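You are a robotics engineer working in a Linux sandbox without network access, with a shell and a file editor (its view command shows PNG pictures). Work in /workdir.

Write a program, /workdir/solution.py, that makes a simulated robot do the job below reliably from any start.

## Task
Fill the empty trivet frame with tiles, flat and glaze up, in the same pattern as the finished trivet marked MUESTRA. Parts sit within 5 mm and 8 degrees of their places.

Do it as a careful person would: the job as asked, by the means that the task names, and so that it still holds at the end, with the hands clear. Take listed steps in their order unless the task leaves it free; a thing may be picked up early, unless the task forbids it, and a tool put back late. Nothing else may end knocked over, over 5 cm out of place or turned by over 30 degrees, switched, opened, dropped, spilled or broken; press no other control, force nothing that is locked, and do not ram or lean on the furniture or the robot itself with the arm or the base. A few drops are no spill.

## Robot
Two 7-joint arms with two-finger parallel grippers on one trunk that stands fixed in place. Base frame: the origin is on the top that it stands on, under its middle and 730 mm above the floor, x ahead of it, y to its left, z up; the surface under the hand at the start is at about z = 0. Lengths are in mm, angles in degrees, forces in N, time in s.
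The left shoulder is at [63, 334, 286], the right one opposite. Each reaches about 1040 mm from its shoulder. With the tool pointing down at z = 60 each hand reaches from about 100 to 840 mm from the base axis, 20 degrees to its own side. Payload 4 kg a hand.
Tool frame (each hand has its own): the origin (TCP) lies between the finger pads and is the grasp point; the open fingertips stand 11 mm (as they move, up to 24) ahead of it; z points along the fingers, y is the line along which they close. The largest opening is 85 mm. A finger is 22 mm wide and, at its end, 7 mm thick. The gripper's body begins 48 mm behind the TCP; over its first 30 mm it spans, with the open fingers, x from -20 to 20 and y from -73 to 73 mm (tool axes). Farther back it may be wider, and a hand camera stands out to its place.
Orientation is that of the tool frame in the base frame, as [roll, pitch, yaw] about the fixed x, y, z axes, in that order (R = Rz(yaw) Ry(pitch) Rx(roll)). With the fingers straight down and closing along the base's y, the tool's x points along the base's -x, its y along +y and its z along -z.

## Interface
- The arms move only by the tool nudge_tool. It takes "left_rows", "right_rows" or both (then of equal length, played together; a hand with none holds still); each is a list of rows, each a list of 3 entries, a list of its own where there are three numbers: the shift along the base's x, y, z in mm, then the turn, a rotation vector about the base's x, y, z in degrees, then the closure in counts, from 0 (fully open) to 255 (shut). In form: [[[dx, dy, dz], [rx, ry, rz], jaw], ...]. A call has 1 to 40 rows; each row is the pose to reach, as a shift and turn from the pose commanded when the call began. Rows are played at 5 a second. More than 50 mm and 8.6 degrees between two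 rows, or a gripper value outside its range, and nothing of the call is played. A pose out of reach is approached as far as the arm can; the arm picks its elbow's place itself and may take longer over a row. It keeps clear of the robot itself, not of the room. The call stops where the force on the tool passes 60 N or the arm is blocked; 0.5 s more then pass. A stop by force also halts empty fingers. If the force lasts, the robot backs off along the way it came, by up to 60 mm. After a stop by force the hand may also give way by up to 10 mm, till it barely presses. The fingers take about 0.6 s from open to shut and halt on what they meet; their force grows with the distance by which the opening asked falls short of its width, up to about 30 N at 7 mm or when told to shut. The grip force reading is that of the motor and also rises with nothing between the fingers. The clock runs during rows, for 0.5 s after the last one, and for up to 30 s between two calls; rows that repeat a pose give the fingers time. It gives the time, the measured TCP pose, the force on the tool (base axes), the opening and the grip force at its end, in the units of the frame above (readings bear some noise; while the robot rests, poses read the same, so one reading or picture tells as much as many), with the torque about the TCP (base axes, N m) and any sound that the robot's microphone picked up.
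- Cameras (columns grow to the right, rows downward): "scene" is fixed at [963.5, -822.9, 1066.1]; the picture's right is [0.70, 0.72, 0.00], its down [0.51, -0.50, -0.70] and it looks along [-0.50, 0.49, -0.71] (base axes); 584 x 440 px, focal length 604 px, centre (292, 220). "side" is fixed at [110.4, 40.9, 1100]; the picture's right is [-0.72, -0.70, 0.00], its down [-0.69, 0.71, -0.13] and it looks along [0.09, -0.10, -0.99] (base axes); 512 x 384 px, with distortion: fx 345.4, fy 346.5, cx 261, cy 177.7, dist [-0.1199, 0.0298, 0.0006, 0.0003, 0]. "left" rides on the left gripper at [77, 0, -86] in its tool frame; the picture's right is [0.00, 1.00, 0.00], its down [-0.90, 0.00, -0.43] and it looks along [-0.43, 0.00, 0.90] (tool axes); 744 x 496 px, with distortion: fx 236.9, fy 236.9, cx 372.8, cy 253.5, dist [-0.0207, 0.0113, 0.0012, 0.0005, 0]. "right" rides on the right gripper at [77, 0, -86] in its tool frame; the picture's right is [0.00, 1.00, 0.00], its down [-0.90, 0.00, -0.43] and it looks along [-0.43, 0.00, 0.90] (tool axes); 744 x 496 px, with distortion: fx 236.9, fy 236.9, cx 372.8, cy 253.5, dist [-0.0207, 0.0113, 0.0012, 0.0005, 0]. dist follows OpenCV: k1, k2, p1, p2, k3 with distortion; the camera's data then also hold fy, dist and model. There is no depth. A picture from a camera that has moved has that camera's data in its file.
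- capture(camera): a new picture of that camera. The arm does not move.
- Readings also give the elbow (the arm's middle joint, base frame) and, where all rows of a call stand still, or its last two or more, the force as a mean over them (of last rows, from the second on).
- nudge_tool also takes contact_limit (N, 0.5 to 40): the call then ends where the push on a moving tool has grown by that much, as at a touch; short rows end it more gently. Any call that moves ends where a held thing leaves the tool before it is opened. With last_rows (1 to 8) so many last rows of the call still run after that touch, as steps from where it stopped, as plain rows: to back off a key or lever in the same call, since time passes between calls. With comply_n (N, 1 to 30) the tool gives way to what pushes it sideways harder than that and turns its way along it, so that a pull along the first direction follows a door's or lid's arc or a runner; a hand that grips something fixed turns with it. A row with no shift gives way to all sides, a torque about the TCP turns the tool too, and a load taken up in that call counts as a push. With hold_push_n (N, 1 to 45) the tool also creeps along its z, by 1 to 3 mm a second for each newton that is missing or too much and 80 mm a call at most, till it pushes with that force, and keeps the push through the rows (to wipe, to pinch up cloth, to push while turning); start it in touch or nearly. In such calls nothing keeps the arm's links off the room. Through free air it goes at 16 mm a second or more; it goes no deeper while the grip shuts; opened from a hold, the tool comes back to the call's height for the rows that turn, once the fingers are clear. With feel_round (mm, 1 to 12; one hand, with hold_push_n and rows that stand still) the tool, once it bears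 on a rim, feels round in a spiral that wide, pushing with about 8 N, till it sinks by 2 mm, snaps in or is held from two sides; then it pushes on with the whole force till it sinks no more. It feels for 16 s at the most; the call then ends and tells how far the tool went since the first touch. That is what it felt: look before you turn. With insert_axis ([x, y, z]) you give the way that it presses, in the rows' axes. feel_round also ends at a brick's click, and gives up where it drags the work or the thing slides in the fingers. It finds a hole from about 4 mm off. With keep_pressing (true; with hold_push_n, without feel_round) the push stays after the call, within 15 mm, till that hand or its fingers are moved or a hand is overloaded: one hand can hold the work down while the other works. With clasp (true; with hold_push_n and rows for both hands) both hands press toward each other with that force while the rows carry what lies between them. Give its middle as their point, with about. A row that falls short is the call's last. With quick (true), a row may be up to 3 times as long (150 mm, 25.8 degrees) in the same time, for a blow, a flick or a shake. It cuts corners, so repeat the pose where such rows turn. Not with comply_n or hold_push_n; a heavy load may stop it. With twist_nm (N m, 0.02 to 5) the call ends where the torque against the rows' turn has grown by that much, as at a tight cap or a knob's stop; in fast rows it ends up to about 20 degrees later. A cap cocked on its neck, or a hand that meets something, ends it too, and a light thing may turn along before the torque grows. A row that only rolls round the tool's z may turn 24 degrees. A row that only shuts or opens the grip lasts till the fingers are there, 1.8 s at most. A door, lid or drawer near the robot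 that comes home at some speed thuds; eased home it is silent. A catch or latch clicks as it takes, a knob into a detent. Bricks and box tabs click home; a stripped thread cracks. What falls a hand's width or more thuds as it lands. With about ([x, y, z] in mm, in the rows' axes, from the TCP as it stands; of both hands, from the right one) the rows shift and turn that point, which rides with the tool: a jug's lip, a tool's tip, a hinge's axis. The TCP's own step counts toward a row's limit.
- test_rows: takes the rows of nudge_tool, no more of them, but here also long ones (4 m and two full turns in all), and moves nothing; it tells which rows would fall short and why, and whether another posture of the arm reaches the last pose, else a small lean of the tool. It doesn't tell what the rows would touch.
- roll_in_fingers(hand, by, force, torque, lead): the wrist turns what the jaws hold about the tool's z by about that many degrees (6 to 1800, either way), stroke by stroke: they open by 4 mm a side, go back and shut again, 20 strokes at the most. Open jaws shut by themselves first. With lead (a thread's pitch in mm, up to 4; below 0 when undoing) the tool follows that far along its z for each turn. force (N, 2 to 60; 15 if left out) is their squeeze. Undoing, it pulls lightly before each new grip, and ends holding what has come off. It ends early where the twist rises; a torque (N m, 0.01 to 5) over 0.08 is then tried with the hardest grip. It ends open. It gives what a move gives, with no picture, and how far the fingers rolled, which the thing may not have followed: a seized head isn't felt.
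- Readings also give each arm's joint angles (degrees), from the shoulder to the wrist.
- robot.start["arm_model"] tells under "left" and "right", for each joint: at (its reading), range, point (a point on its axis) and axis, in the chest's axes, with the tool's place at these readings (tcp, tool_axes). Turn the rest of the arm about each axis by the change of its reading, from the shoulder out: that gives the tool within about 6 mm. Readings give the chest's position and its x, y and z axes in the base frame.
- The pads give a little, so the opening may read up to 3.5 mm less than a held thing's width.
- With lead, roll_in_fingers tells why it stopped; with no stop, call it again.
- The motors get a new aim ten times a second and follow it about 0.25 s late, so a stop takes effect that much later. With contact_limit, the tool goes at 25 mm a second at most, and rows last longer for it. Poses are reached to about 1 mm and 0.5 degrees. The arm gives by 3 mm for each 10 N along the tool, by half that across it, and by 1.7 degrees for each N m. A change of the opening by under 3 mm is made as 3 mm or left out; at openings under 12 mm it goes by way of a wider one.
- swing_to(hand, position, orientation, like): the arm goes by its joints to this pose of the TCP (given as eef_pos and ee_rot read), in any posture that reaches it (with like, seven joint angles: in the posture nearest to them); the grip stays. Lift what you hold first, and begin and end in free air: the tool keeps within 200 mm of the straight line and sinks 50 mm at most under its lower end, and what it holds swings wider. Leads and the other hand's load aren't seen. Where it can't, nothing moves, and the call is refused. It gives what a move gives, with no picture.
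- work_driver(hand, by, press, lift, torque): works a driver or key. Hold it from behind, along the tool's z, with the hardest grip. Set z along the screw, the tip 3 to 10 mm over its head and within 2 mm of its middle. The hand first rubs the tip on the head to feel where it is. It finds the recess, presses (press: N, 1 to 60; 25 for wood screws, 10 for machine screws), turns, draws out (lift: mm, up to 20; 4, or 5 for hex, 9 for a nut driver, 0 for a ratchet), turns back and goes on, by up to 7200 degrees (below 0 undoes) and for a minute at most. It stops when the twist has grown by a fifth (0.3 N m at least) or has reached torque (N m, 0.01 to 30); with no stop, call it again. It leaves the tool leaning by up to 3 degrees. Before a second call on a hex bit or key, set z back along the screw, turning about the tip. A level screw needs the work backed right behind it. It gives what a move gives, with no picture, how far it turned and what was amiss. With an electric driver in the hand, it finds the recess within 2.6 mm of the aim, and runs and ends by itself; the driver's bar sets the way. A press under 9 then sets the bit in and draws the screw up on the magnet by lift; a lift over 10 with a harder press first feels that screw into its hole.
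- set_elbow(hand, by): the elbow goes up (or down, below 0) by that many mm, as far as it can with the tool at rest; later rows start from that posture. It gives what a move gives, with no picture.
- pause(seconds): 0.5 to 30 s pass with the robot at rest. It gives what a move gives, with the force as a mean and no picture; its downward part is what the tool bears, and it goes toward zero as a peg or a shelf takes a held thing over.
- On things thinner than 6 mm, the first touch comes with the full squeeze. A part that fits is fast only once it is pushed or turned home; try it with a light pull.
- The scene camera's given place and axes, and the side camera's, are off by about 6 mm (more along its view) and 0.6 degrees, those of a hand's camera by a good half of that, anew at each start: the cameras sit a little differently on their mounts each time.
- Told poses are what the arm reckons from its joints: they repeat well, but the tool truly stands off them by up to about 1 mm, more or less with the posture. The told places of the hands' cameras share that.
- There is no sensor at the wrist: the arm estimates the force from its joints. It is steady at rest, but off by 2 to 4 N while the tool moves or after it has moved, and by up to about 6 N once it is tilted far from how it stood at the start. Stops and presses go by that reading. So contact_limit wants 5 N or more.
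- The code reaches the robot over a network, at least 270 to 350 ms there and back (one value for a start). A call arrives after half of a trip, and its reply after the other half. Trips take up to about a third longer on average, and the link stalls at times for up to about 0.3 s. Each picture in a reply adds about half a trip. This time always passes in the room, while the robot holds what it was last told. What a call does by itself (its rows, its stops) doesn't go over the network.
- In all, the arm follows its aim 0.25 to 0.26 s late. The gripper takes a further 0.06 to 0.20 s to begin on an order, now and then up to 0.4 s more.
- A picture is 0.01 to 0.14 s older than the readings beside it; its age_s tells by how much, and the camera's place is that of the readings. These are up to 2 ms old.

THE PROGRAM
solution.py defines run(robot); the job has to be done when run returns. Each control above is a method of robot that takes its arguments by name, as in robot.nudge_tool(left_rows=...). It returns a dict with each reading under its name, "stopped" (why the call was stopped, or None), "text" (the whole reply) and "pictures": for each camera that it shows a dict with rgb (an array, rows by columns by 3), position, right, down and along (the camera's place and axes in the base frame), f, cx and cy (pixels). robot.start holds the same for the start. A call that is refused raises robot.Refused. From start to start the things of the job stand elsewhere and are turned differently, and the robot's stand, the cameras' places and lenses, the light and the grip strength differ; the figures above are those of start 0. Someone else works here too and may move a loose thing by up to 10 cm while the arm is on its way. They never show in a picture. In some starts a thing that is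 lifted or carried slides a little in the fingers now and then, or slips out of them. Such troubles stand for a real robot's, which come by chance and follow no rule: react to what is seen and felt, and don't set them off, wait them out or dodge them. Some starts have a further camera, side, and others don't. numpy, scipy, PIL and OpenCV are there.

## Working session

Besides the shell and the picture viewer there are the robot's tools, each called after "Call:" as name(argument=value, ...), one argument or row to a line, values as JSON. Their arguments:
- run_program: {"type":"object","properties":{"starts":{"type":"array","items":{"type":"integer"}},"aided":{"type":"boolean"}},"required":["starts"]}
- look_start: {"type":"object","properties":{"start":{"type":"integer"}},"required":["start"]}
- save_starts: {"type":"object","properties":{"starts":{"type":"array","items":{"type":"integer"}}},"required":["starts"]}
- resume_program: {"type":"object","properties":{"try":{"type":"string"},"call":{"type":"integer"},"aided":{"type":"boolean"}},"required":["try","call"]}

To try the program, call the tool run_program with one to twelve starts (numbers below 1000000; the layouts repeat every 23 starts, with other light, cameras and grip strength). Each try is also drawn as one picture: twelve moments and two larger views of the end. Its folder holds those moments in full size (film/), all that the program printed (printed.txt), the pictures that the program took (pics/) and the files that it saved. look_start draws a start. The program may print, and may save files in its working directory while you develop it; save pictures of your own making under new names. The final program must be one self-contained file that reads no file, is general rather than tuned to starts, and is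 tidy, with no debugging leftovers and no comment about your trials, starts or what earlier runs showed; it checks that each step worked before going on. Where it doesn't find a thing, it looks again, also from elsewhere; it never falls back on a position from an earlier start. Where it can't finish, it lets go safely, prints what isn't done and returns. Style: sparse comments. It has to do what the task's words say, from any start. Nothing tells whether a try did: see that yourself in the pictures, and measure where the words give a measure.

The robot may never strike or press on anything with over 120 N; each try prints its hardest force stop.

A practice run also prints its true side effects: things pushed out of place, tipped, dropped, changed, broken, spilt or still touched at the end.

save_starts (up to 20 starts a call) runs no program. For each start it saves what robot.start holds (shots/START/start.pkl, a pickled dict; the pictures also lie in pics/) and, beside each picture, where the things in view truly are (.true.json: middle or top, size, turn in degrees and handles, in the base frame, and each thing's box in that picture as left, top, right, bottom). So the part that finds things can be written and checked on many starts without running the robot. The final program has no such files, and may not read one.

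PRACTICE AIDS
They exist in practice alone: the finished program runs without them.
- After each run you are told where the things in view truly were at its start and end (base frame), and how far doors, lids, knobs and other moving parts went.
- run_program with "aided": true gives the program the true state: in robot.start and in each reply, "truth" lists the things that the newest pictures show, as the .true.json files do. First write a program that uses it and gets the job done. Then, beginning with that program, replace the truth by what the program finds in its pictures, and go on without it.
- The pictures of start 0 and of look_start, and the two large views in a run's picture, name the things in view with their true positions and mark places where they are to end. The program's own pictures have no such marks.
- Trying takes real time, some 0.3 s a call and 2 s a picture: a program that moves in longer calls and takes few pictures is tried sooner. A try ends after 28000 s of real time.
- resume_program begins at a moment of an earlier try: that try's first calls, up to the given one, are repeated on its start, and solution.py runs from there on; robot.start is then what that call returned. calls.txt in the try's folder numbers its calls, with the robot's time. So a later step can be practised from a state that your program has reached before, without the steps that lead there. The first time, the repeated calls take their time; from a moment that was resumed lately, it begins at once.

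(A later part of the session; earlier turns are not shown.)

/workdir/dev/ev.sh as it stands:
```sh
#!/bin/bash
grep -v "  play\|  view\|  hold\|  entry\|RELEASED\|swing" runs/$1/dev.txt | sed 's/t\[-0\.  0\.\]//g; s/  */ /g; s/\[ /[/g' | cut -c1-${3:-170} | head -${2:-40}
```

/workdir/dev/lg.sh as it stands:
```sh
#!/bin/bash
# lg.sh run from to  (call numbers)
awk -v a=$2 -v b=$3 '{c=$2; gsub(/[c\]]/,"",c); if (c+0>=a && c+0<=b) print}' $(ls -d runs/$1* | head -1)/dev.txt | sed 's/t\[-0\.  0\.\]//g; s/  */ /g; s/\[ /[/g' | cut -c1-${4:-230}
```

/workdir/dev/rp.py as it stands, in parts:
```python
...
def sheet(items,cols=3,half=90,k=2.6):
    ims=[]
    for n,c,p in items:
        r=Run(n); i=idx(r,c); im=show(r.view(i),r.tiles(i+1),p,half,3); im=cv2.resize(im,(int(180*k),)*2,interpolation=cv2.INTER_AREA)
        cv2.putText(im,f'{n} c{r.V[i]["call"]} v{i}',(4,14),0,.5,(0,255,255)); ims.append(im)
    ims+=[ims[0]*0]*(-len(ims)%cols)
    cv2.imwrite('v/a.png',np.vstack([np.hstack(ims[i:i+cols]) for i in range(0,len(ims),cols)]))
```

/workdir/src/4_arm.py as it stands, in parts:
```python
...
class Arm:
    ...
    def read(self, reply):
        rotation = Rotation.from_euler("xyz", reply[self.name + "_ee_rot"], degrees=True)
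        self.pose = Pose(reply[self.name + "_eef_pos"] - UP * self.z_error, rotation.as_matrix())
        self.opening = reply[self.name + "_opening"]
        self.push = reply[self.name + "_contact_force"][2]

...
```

View /workdir/v/a.png

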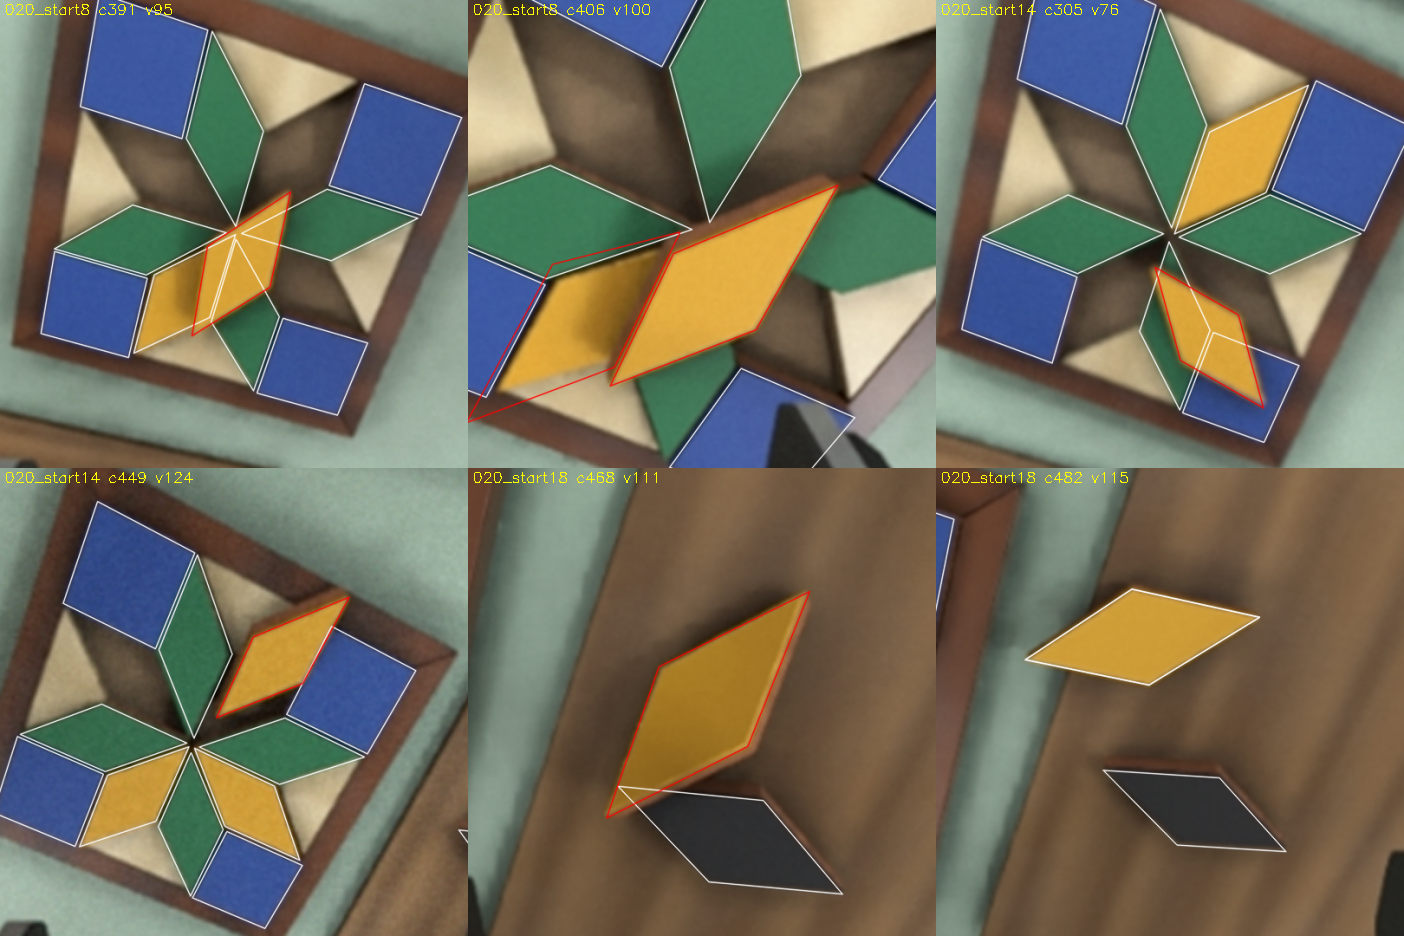

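```bash
cd /workdir && dev/lg.sh 020_start14 458 490 150 | grep -v "  *play" | head -12; echo; dev/ev.sh 020_start13 90 130 | tail -n +9 | sed 's/SETBACK/SB/' 
```

```text
[844 c459] view 126 frame [272.7 -209.3 0. ] y-3.8 n 14 seated 10 -yellow[324.5 -231.5 28.7] +yellow[324.5 -231.5 28.7] y-25.0 t[15.7 -15.8]
[844 c459] SLID [312.5 -195.9 24. ] y-161.9 True 0:[-0. -0.5]-0.1 1:[-0.1 0.4]-0.6 3:[-0.6 -0.4]+0.4 4:[-0.3 -0.2]+0.3 5:[0. 0.1]+0.2 6:[0.5 -0.1]-0.2
[846 c461] view 127 frame [272.9 -208.9 0. ] y-3.8 n 14 seated 10 -yellow[324.6 -231. 28.7] +yellow[324.6 -231. 28.6] y-24.9 t[15.7 -15.2]
[848 c463] view 128 frame [273.4 -209.4 0. ] y-3.7 n 14 seated 10 -yellow[325. -231.1 29.3] +yellow[325. -231.1 29.2] y-24.3 t[14.8 -16.3]
[851 c465] view 129 frame [272.9 -209.4 0. ] y-3.7 n 14 seated 10 -yellow[324.6 -231.1 29.5] +yellow[324.6 -231.1 29.3] y-24.4 t[14.9 -16.5]
[853 c467] view 130 frame [273.6 -209.4 0. ] y-3.7 n 14 seated 10 -yellow[325.2 -231.3 28.6] +yellow[325.2 -231.3 28.7] y-24.6 t[14.8 -15.6]
[855 c469] view 131 frame [273.1 -209.6 0. ] y-3.7 n 14 seated 10 -yellow[324.7 -231.4 29.2] +yellow[324.8 -231.4 29. ] y-24.4 t[14.9 -16.1]
[857 c471] view 132 frame [273.3 -209.3 0. ] y-3.7 n 14 seated 10 -yellow[324.8 -231. 29.4] +yellow[324.9 -231. 29.3] y-24.4 t[14.7 -16.5]
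[860 c473] view 133 frame [273.1 -209.4 0. ] y-3.7 n 14 seated 10 -yellow[324.8 -231.2 28.8] +yellow[324.8 -231.2 28.9] y-24.4 t[14.3 -15.6]
[862 c475] view 134 frame [273. -209.5 0. ] y-3.6 n 14 seated 10 -yellow[324.5 -231.2 29.4] +yellow[324.6 -231.2 29.3] y-24.2 t[15.1 -16.6]
[864 c477] view 135 frame [272.9 -209.3 0. ] y-3.7 n 14 seated 10 -yellow[324.5 -231. 29.1] +yellow[324.1 -230.6 30.4] y-24.2 t[14.5 -18.1]
[869 c479] view 136 frame [272.8 -209.1 0. ] y-3.9 n 14 seated 10 -yellow[324.4 -231. 28.9] +yellow[324.4 -230.9 28.6] y-24.9 t[15.1 -15.7]

[275 c154] SB insert the tile has slid in the fingers
[291 c168] TAKE right blue [317.4 -110.2 24.3] y28.9 t[-36.4 5.6] [45. 42.8 56.8 9. 0. 0. 0. ] slot None cost 11.5
[316 c186] TAKE right blue [334.5 -169.9 24.7] y8.3 t[-32.3 20.1] [45. 42.8 56.8 7. 0. 0. 0. ] slot None cost 11.9
[329 c193] SB play the tile slipped out of the fingers
[336 c199] TAKE right blue [321.9 -167.8 24.2] y-64.0 t[-33.8 15.9] [135. 42.8 56.8 7. 0. -12. 0. ] slot None cost 12.3
[347 c203] SB take the fingers did not close on the tile's flanks
[355 c209] TAKE right blue [342.4 -177.1 24.9] y115.3 t[-35.1 15.2] [-45. 42.8 56.8 7. 0. -24. 0. ] slot None cost 13.6
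[364 c213] SB take the fingers did not close on the tile's flanks
[371 c219] TAKE right blue [348.8 -179.2 27.8] y116.5 t[-42.6 11.7] [-45. 42.8 56.8 7. 0. -12. 0. ] slot None cost 14.6
[381 c223] SB take the fingers did not close on the tile's flanks
[389 c229] TAKE right blue [355.3 -184.7 24.5] y6.6 t[-34.3 20.4] [45. 42.8 56.8 7. 0. -12. 0. ] slot None cost 12.9
[401 c235] SB take the fingers did not close on the tile's flanks
[409 c241] TAKE right blue [370.6 -197. 25.9] y107.9 t[-35.4 19.9] [-45. 42.8 56.8 7. 0. -36. 0. ] slot None cost 14.0
[419 c246] SB take the fingers did not close on the tile's flanks
[426 c252] TAKE right blue [373.4 -198.6 25.4] y107.6 t[-34.4 21.1] [-45. 42.8 56.8 4. 0. -24. 0. ] slot None cost 14.8
[436 c256] SB take the fingers did not close on the tile's flanks
[455 c265] TAKE left blue [370.2 -206.9 14. ] y100.6 [225. 42.8 48.8 4.8 0. 0. 0. ] slot 0 cost 9.8
[500 c286] SB inspect a green tile is no longer where it was seen
[506 c290] SB inspect a green tile is no longer where it was seen
[514 c295] TAKE right green [367.6 -421.1 22. ] y-164.6 [157.5 29.9 43.9 9. 0. 0. 0. ] slot None cost 9.9
[532 c306] SB play the tile slipped out of the fingers
[541 c312] TAKE right green [328.6 -512. 22. ] y128.4 [202.5 29.9 41.9 3.8 -5. 10. 0. ] slot 1 cost 10.0
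[555 c319] SB insert the tile has slid in the fingers
[571 c331] SLIDE blue [232.7 -83.7 35.8] y53.0 t[-0.9 45.1] to [221.7 -88.2 24. ] y43.6 
[585 c338] SLID [217.9 -89.2 35.8] y44.0 t[6.2 44.7] False 3:[0.2 0.1]-0.2 6:[-0.4 -0.5]-0.0 9:[-0.3 0.5]+0.2
[626 c357] SURVEY [] bgybgybgybgy [484.9 -139. 0. ] y9.4 
[634 c360] TAKE left green [329.9 -152.4 14. ] y178.1 [202.5 29.9 41.9 4.8 -5. 0. 0. ] slot 10 cost 3.9
[667 c380] TAKE left green [164. 46.6 20.9] y-177.4 t[-0.2 -10.6] [157.5 29.9 43.9 9. 0. 0. 0. ] slot None cost 11.0
[696 c399] TAKE left green [208.6 30.7 22. ] y-157.8 [22.5 29.9 41.9 4.8 5. 0. 0. ] slot 1 cost 2.7
[729 c420] TAKE left green [424.9 230. 22. ] y4.4 [-90. 78.2 85.3 9. 0. 0. 0. ] slot None cost 14.5
[759 c439] TAKE left green [524.7 165.7 14. ] y10.2 [22.5 29.9 41.9 4.8 5. 0. 0. ] slot 4 cost 4.2
[777 c448] SB play the tile slipped out of the fingers
[784 c454] TAKE left green [178.1 -70.8 30.7] y120.0 t[1.8 -1.9] [202.5 29.9 43.9 9. 0. 0. 0. ] slot None cost 10.4
[807 c471] TAKE left green [209.8 14.2 22. ] y137.4 [202.5 29.9 41.9 4.8 5. 0. 0. ] slot 4 cost 2.4
[839 c492] TAKE left green [345.4 -336.4 22. ] y-124.7 [90. 78.2 85.3 9. 0. -12. 0. ] slot None cost 18.0
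[865 c509] TAKE left green [330.3 -195.2 14. ] y-130.3 [22.5 29.9 41.9 4.8 -5. 0. 0. ] slot 7 cost 3.0
[897 c530] TAKE left yellow [332.9 67.2 22. ] y-122.1 [22.5 29.9 41.9 4.8 0. 0. 0. ] slot 8 cost 3.3
[927 c548] TAKE left yellow [335.9 181.1 22. ] y-118.6 [157.5 29.9 41.9 4.8 0. 0. 0. ] slot 11 cost 3.9
[970 c572] TAKE right yellow [379.7 -332. 22. ] y-101.1 [157.5 29.9 41.9 4.8 0. 0. 0. ] slot 2 cost 5.5
[1024 c603] UPSET [396.6 -96.4 17. ] ('blue', array([420.5, -95.3, 9.1]), array([-0., 0., 1.]), array([0.8, -0.6, 0. ]))
[1024 c603] SLIDE blue [420.4 -95.2 16.1] y-34.9 t[-0.9 -1.1] to [375.4 -95.2 16.1] y-34.9 t[-0.9 -1.1]
[1024 c603] SB slide the fingers have no room over a tile
[1040 c609] SLIDE green [206.5 -120.5 30.4] y-162.9 t[-39.6 -0.1] to [203.2 -125.4 24. ] y22.2 
[1055 c616] SLID [202.4 -126.3 30.4] y-157.9 t[-39.5 -3.5] False 4:[-1. -0.6]-1.4 6:[-0.6 -0.4]+0.1 7:[0.6 -0.1]+0.1 8:[-0.5 0. ]-
[1099 c635] SURVEY [] bgybgybgybgy [479.1 -136.6 0. ] y9.3 
[1099 c635] SLIDE yellow [184.9 -101.3 27.7] y-110.4 t[-7. -2.8] to [183.1 -102. 24. ] y66.2 
[1116 c642] SLID [181.5 -106.1 24. ] y-114.9 True 0:[0.8 0.5]-0.2 1:[0.7 0.5]+0.4 2:[0.8 1.3]-1.7 3:[0.5 -0.1]+0.0 4:[0.3 1.3]-1.1
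[1116 c642] SLIDE green [149.3 -105.5 24. ] y110.6 to [150.2 -105.3 24. ] y111.8 
[1131 c650] SLID [149.7 -105.5 24. ] y111.1 True 0:[0.4 0.3]-0.3 1:[0.3 0.4]+0.2 2:[0.5 1.3]-1.8 3:[0.3 0. ]-0.1 4:[0.1 0.9]-0.7 6
[1143 c655] TAKE right yellow [225.8 -540.9 21.4] y-91.0 t[11.3 -3.4] [-22.5 29.9 43.9 7. 0. -12. 0. ] slot None cost 11.2
[1182 c675] TAKE left yellow [312.1 -166.3 14. ] y0.5 [-22.5 29.9 41.9 4.8 0. 0. 0. ] slot 5 cost 3.2
```

```bash
cd /workdir && dev/ev.sh 020_start13 9 150; grep -h CALIB runs/020_start*/dev.txt | cut -d']' -f2-; grep -n "60 N\|passed" runs/020_start13/dev.txt | cut -c1-300; dev/lg.sh 020_start13 1 36 130 | grep -v "play"; python3 - <<'EOF'
exec(open('dev/rp.py').read())
n='020_start13'
sheet([(n,152,[220,-90,24]),(n,167,[317,-110,24]),(n,208,[340,-177,24]),(n,286,[365,-421,24]),(n,338,[200,-100,24]),(n,603,[400,-96,24])])
EOF
```

```text
[57 c28] CALIB right z 0.00 [76.3 -0.3 -86.3] [-25.5, -0.03, 89.97]
[83 c41] SURVEY [] bgybgybgybgy [483. -136.5 0. ] y9.3 
[123 c63] CALIB left z 0.00 [77.7 -1.9 -82.7] [-25.16, -0.12, 90.01]
[127 c66] TAKE left blue [254. 136.2 22. ] y-28.6 [-45. 42.8 54.8 4.8 0. 0. 0. ] slot 3 cost 2.6
[158 c85] TAKE left blue [440.8 153.1 22. ] y-83.9 [45. 42.8 54.8 4.8 0. 0. 0. ] slot 9 cost 3.4
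[192 c106] TAKE left blue [260.4 -423.7 22. ] y-27.1 [-45. 42.8 56.8 7. 0. -12. 0. ] slot None cost 11.0
[218 c125] TAKE left blue [240. -300.1 22. ] y-35.1 [-45. 42.8 54.8 4.8 0. 0. 0. ] slot 6 cost 3.2
[260 c147] TAKE right blue [443.3 -517.7 14. ] y152.6 [225. 42.8 54.8 4.8 0. 0. 0. ] slot 0 cost 9.3
[275 c154] SETBACK insert the tile has slid in the fingers
 CALIB right z 0.10 [ 72.1   0.5 -82.4] [-25.24, 0.25, 89.84]
 CALIB left z 0.20 [ 78.9  -0.2 -91.4] [-25.69, 0.21, 89.93]
 CALIB right z 0.00 [ 76.3  -0.3 -86.3] [-25.5, -0.03, 89.97]
 CALIB left z 0.00 [ 77.7  -1.9 -82.7] [-25.16, -0.12, 90.01]
 CALIB right z 0.10 [ 76.1   0.2 -95. ] [-25.5, -0.23, 89.91]
 CALIB left z -0.20 [ 79.4   1.3 -90.5] [-25.56, -0.19, 89.88]
 CALIB right z 0.10 [ 70.4  -3.3 -81.8] [-25.8, -0.14, 90.06]
 CALIB left z 0.10 [ 79.1   1.2 -84.8] [-25.64, -0.04, 90.04]
 CALIB right z 0.10 [ 77.4  -0.2 -87.6] [-25.47, -0.02, 90.03]
 CALIB left z 0.50 [ 78.5   0.9 -84.9] [-25.55, 0.02, 89.99]
 CALIB right z 0.00 [ 75.8   0.7 -83.1] [-25.53, 0.07, 89.92]
 CALIB left z 0.50 [ 75.6  -1.  -91.2] [-25.52, -0.22, 89.95]
 CALIB right z 0.10 [ 81.1  -0.5 -87.5] [-25.67, 0.31, 90.07]
 CALIB left z 0.50 [ 71.5   1.9 -85.3] [-25.41, 0.15, 90.01]
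 CALIB right z -0.10 [ 82.6  -0.4 -91.2] [-25.53, -0.34, 90.05]
 CALIB left z 0.30 [ 76.2   2.  -81. ] [-25.33, 0.09, 89.94]
207:[326 c191]   play r 2 [ 340.  -161.5   36.6] e [-0.9 -1.   1.4] [-0.2 -0.  -0.1] F 3.0 op 40.8 J3/7 [-20.6, -2.0] stopped in row 1 (right hand): the force on the tool passed its limit at 60 N (the readings are from after the stop); the commanded pose is now the measured one
[8 c1] swing [-46.2, 1.5, 9.5, 112.3, -0.3, 66.4, 0.8] None
[15 c2] swing [-43.2, 1.3, 12.4, 112.6, -0.2, 66.1, 0.8] None
[19 c4] view 0 frame False n 5 seated 0 +yellow[339.8 69.1 22. ] y-121.5 +yellow[383. -328.3 20.8] y-100.1 t[-3.4 -3.4] +green[363
[22 c6] view 1 frame [228.7 -127.8 0. ] y-1.6 n 10 seated 0 +yellow[340.6 181.2 22. ] y-118.8 +green[172. 47.6 21.8] y-178.9 t[-1.
[26 c8] view 2 frame [226.1 -129. 0. ] y-1.7 n 10 seated 0
[57 c28] CALIB right z 0.00 [76.3 -0.3 -86.3] [-25.5, -0.03, 89.97]
[61 c30] view 8 frame False n 13 seated 0 +yellow[234.7 -529.9 27.3] y-87.2 t[8.4 -5.3] +green[331.2 -507.3 23.5] y-52.9 t[4.6 -2.
[64 c32] view 9 frame False n 13 seated 0 ~blue[263. -423. 22.] y-27.7 ~yellow[226.9 -537.8 27.9] y-90.6 t[9.5 -9.9] ~green[327.5 
[68 c33] swing [-59.6, 2.0, -4.6, 111.6, 0.1, 66.6, 0.1] None
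[73 c35] view 10 frame False n 14 seated 0 +green[421.1 228. 22. ] y-175.6 ~blue[437.4 150.1 22. ] y-84.0 ~black[420.8 44. 26.9] y
```

View /workdir/v/a.png

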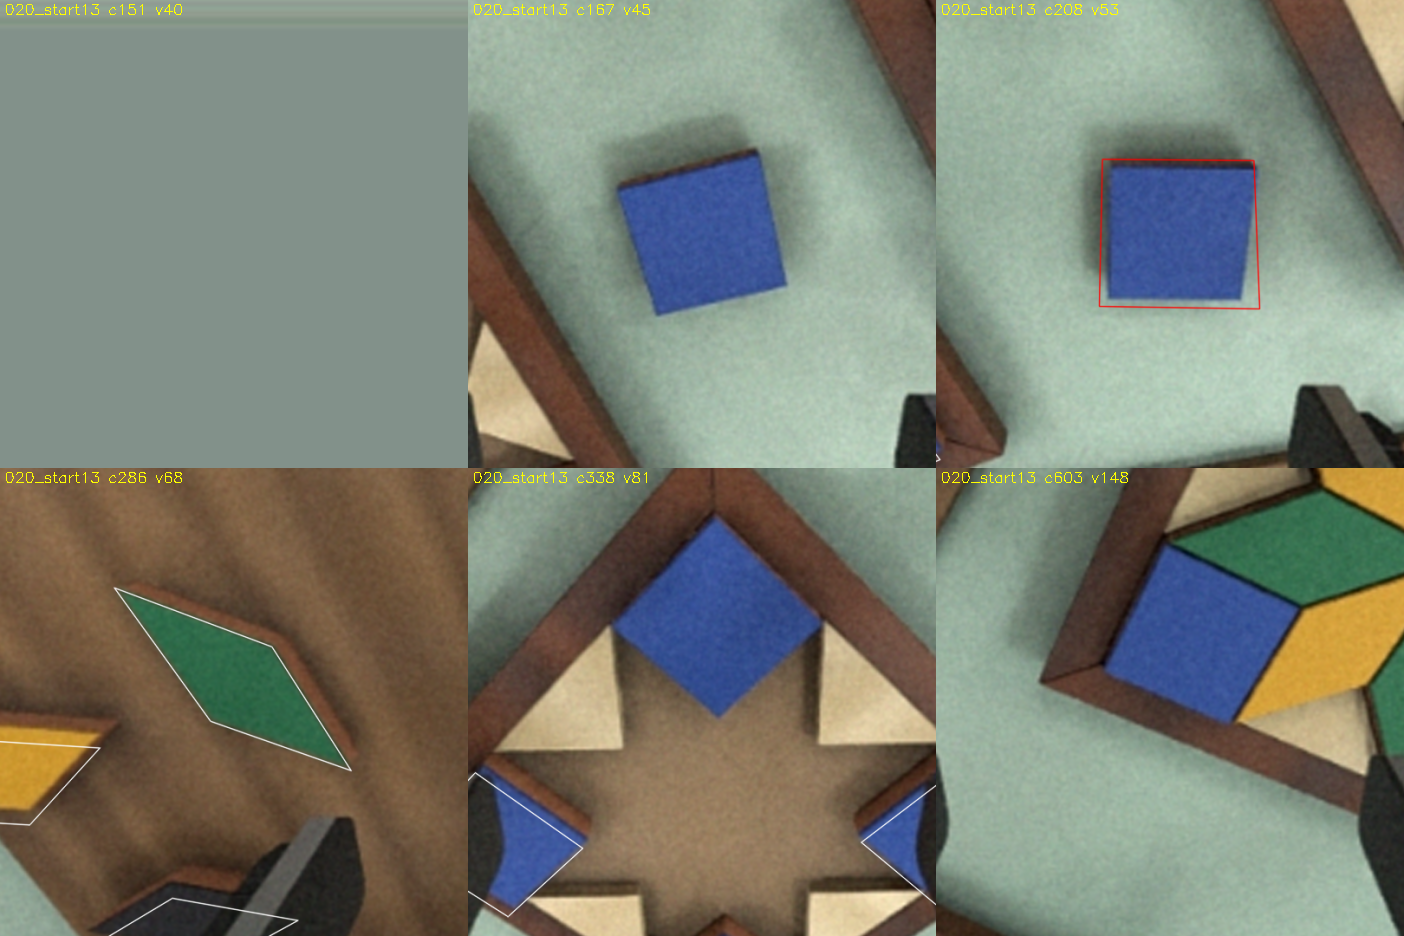

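```bash
cd /workdir && dev/lg.sh 020_start13 9 11 130; dev/lg.sh 020_start13 187 192 170; dev/lg.sh 020_start8 259 273 150; grep -B9 -A6 "SETBACK" runs/020_start3/dev.txt | grep -v "play" | cut -c1-200
```

```text
[28 c9] play r 7 [226.1 -129. 73.7] e [0.3 -0.2 -0.1] [0.1 0.1 0.1] F 2.8 op 0.0 J3/7 [-28.0, -30.0] 
[31 c10] play r 8 [226.1 -129. 36.7] e [0.3 -0.8 4.3] [0.1 -0.1 -0. ] F 3.4 op 0.0 J3/7 [-17.6, -36.7] stopped in row 8 (right han
[33 c11] play r 10 [226.1 -129. 31.2] e [0.2 -0.7 9.9] [0.1 -0.1 -0. ] F 0.6 op 0.0 J3/7 [-17.6, -36.7] stopped in row 6 (right ha
[319 c187] play r 6 [339.9 -162.4 90. ] e [-0.5 -0.4 -0.1] [0. -0.2 -0. ] F 2.3 op 56.4 J3/7 [-22.3, -0.4] 
[322 c188] play r 11 [339.3 -162.1 36.3] e [-0.6 -1.4 0.1] [0.1 -0.1 -0.2] F 1.3 op 56.4 J3/7 [-20.6, -2.1] 
[323 c189] play r 2 [340. -160.7 36.3] e [-0.7 -0.6 -0.3] [0. -0.2 -0.1] F 1.3 op 56.4 J3/7 [-20.6, -2.1] 
[325 c190] play r 2 [340. -161.5 36.6] e [-0.1 -0.8 0.3] [0.1 -0.1 -0.2] F 1.5 op 56.4 J3/7 [-20.6, -2.0] 
[326 c191] play r 2 [340. -161.5 36.6] e [-0.9 -1. 1.4] [-0.2 -0. -0.1] F 3.0 op 40.8 J3/7 [-20.6, -2.0] stopped in row 1 (right hand): the force on the tool passed its l
[499 c259] play r 12 [523.8 -424.3 31.5] e [0.3 0.1 -0. ] [-0.3 -0.1 0.1] F 0.1 op 40.6 J3/7 [-25.9, 15.8] 
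[501 c260] play r 2 [523.8 -424.3 31.5] e [-0. 0.2 -0.2] [-0.2 -0. 0.1] F -0.1 op 14.0 J3/7 [-25.9, 15.8] 
[502 c261] play r 2 [523.8 -424.3 65.9] e [0.1 -0.1 0.3] [-0.2 -0.1 0.2] F -0.6 op 14.0 J3/7 [-26.7, 21.1] 
[502 c262] view 65 frame False n 13 seated 6 clay[423.1 -161.4]
[505 c264] play r 3 [523.8 -424.3 114.7] e [0.1 -0.2 0.3] [-0.2 -0.1 0.2] F -2.6 op 14.0 J3/7 [-27.5, 31.2] 
[511 c265] play r 27 [539.7 -83.3 71.3] e [0.5 0. -0.5] [-0.3 -0.1 0. ] F 1.5 op 14.0 J3/7 [-33.9, 39.0] 
[511 c266] view 66 frame False n 13 seated 6 clay[423.1 -161.4]
[514 c267] play r 11 [539.7 -83.3 45.8] e [0.2 0.4 0.1] [-0.2 0.1 0.1] F 0.8 op 14.0 J3/7 [-33.4, 40.1] 
[516 c268] play r 2 [539.7 -83.3 45.8] e [0.1 0.4 -0. ] [-0.2 0.1 0.1] F 0.2 op 18.7 J3/7 [-33.4, 40.1] 
[518 c269] play r 5 [576.4 -104.7 70.6] e [-0.1 0.1 -0.6] [-0.2 0.1 0.1] F 0.2 op 18.7 J3/7 [-32.6, 40.9] 
[519 c270] play r 2 [576.4 -104.7 100. ] e [-0.2 -0.1 0.6] [-0.3 -0. 0.1] F 0.4 op 18.7 J3/7 [-32.9, 39.6] 
[521 c271] play r 7 [517.3 -91.9 100. ] e [-0. -0.2 -0.3] [0.1 -0. 0.2] F 0.5 op 85.0 J3/7 [-27.6, 34.1] 
[521 c272] view 67 frame False n 13 seated 6 clay[423.1 -161.4] clay[526.9 -61. ]
[521 c272] RELEASED 0:[-0.2 -0.1]+0.1 1:[0.5 0.1]+0.4 3:[-0. 0.]-0.1 4:[-0.6 0.5]+0.0 6:[0.1 0. ]+0.1 9:[-0.2 -0.3]+0.2
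[527 c273] play r 20 [528.9 -76.6 100. ] e [0.3 0.4 0.2] [0.3 -0.1 -0.1] F 1.1 op 85.0 J3/7 [13.7, -91.5] 
[245 c132]   view 35 frame False n 14 seated 3
[245 c133] TAKE right blue [  83.1 -504.7   14. ] y-22.4 t[-0.  0.] [-45.   42.8  56.8   7.    0.   24.    0. ] slot None cost 13.5
[258 c139] SETBACK take the fingers did not close on the tile's flanks
[262 c142]   view 36 frame False n 15 seated 3 +blue[  67.8 -594.7   14. ] y-18.6 t[-0.  0.]
[265 c144]   view 37 frame False n 15 seated 3
[265 c145] TAKE right blue [  67.4 -594.7   14. ] y-18.3 t[-0.  0.] [-45.   42.8  56.8   9.    0.    0.    0. ] slot None cost 9.5
```

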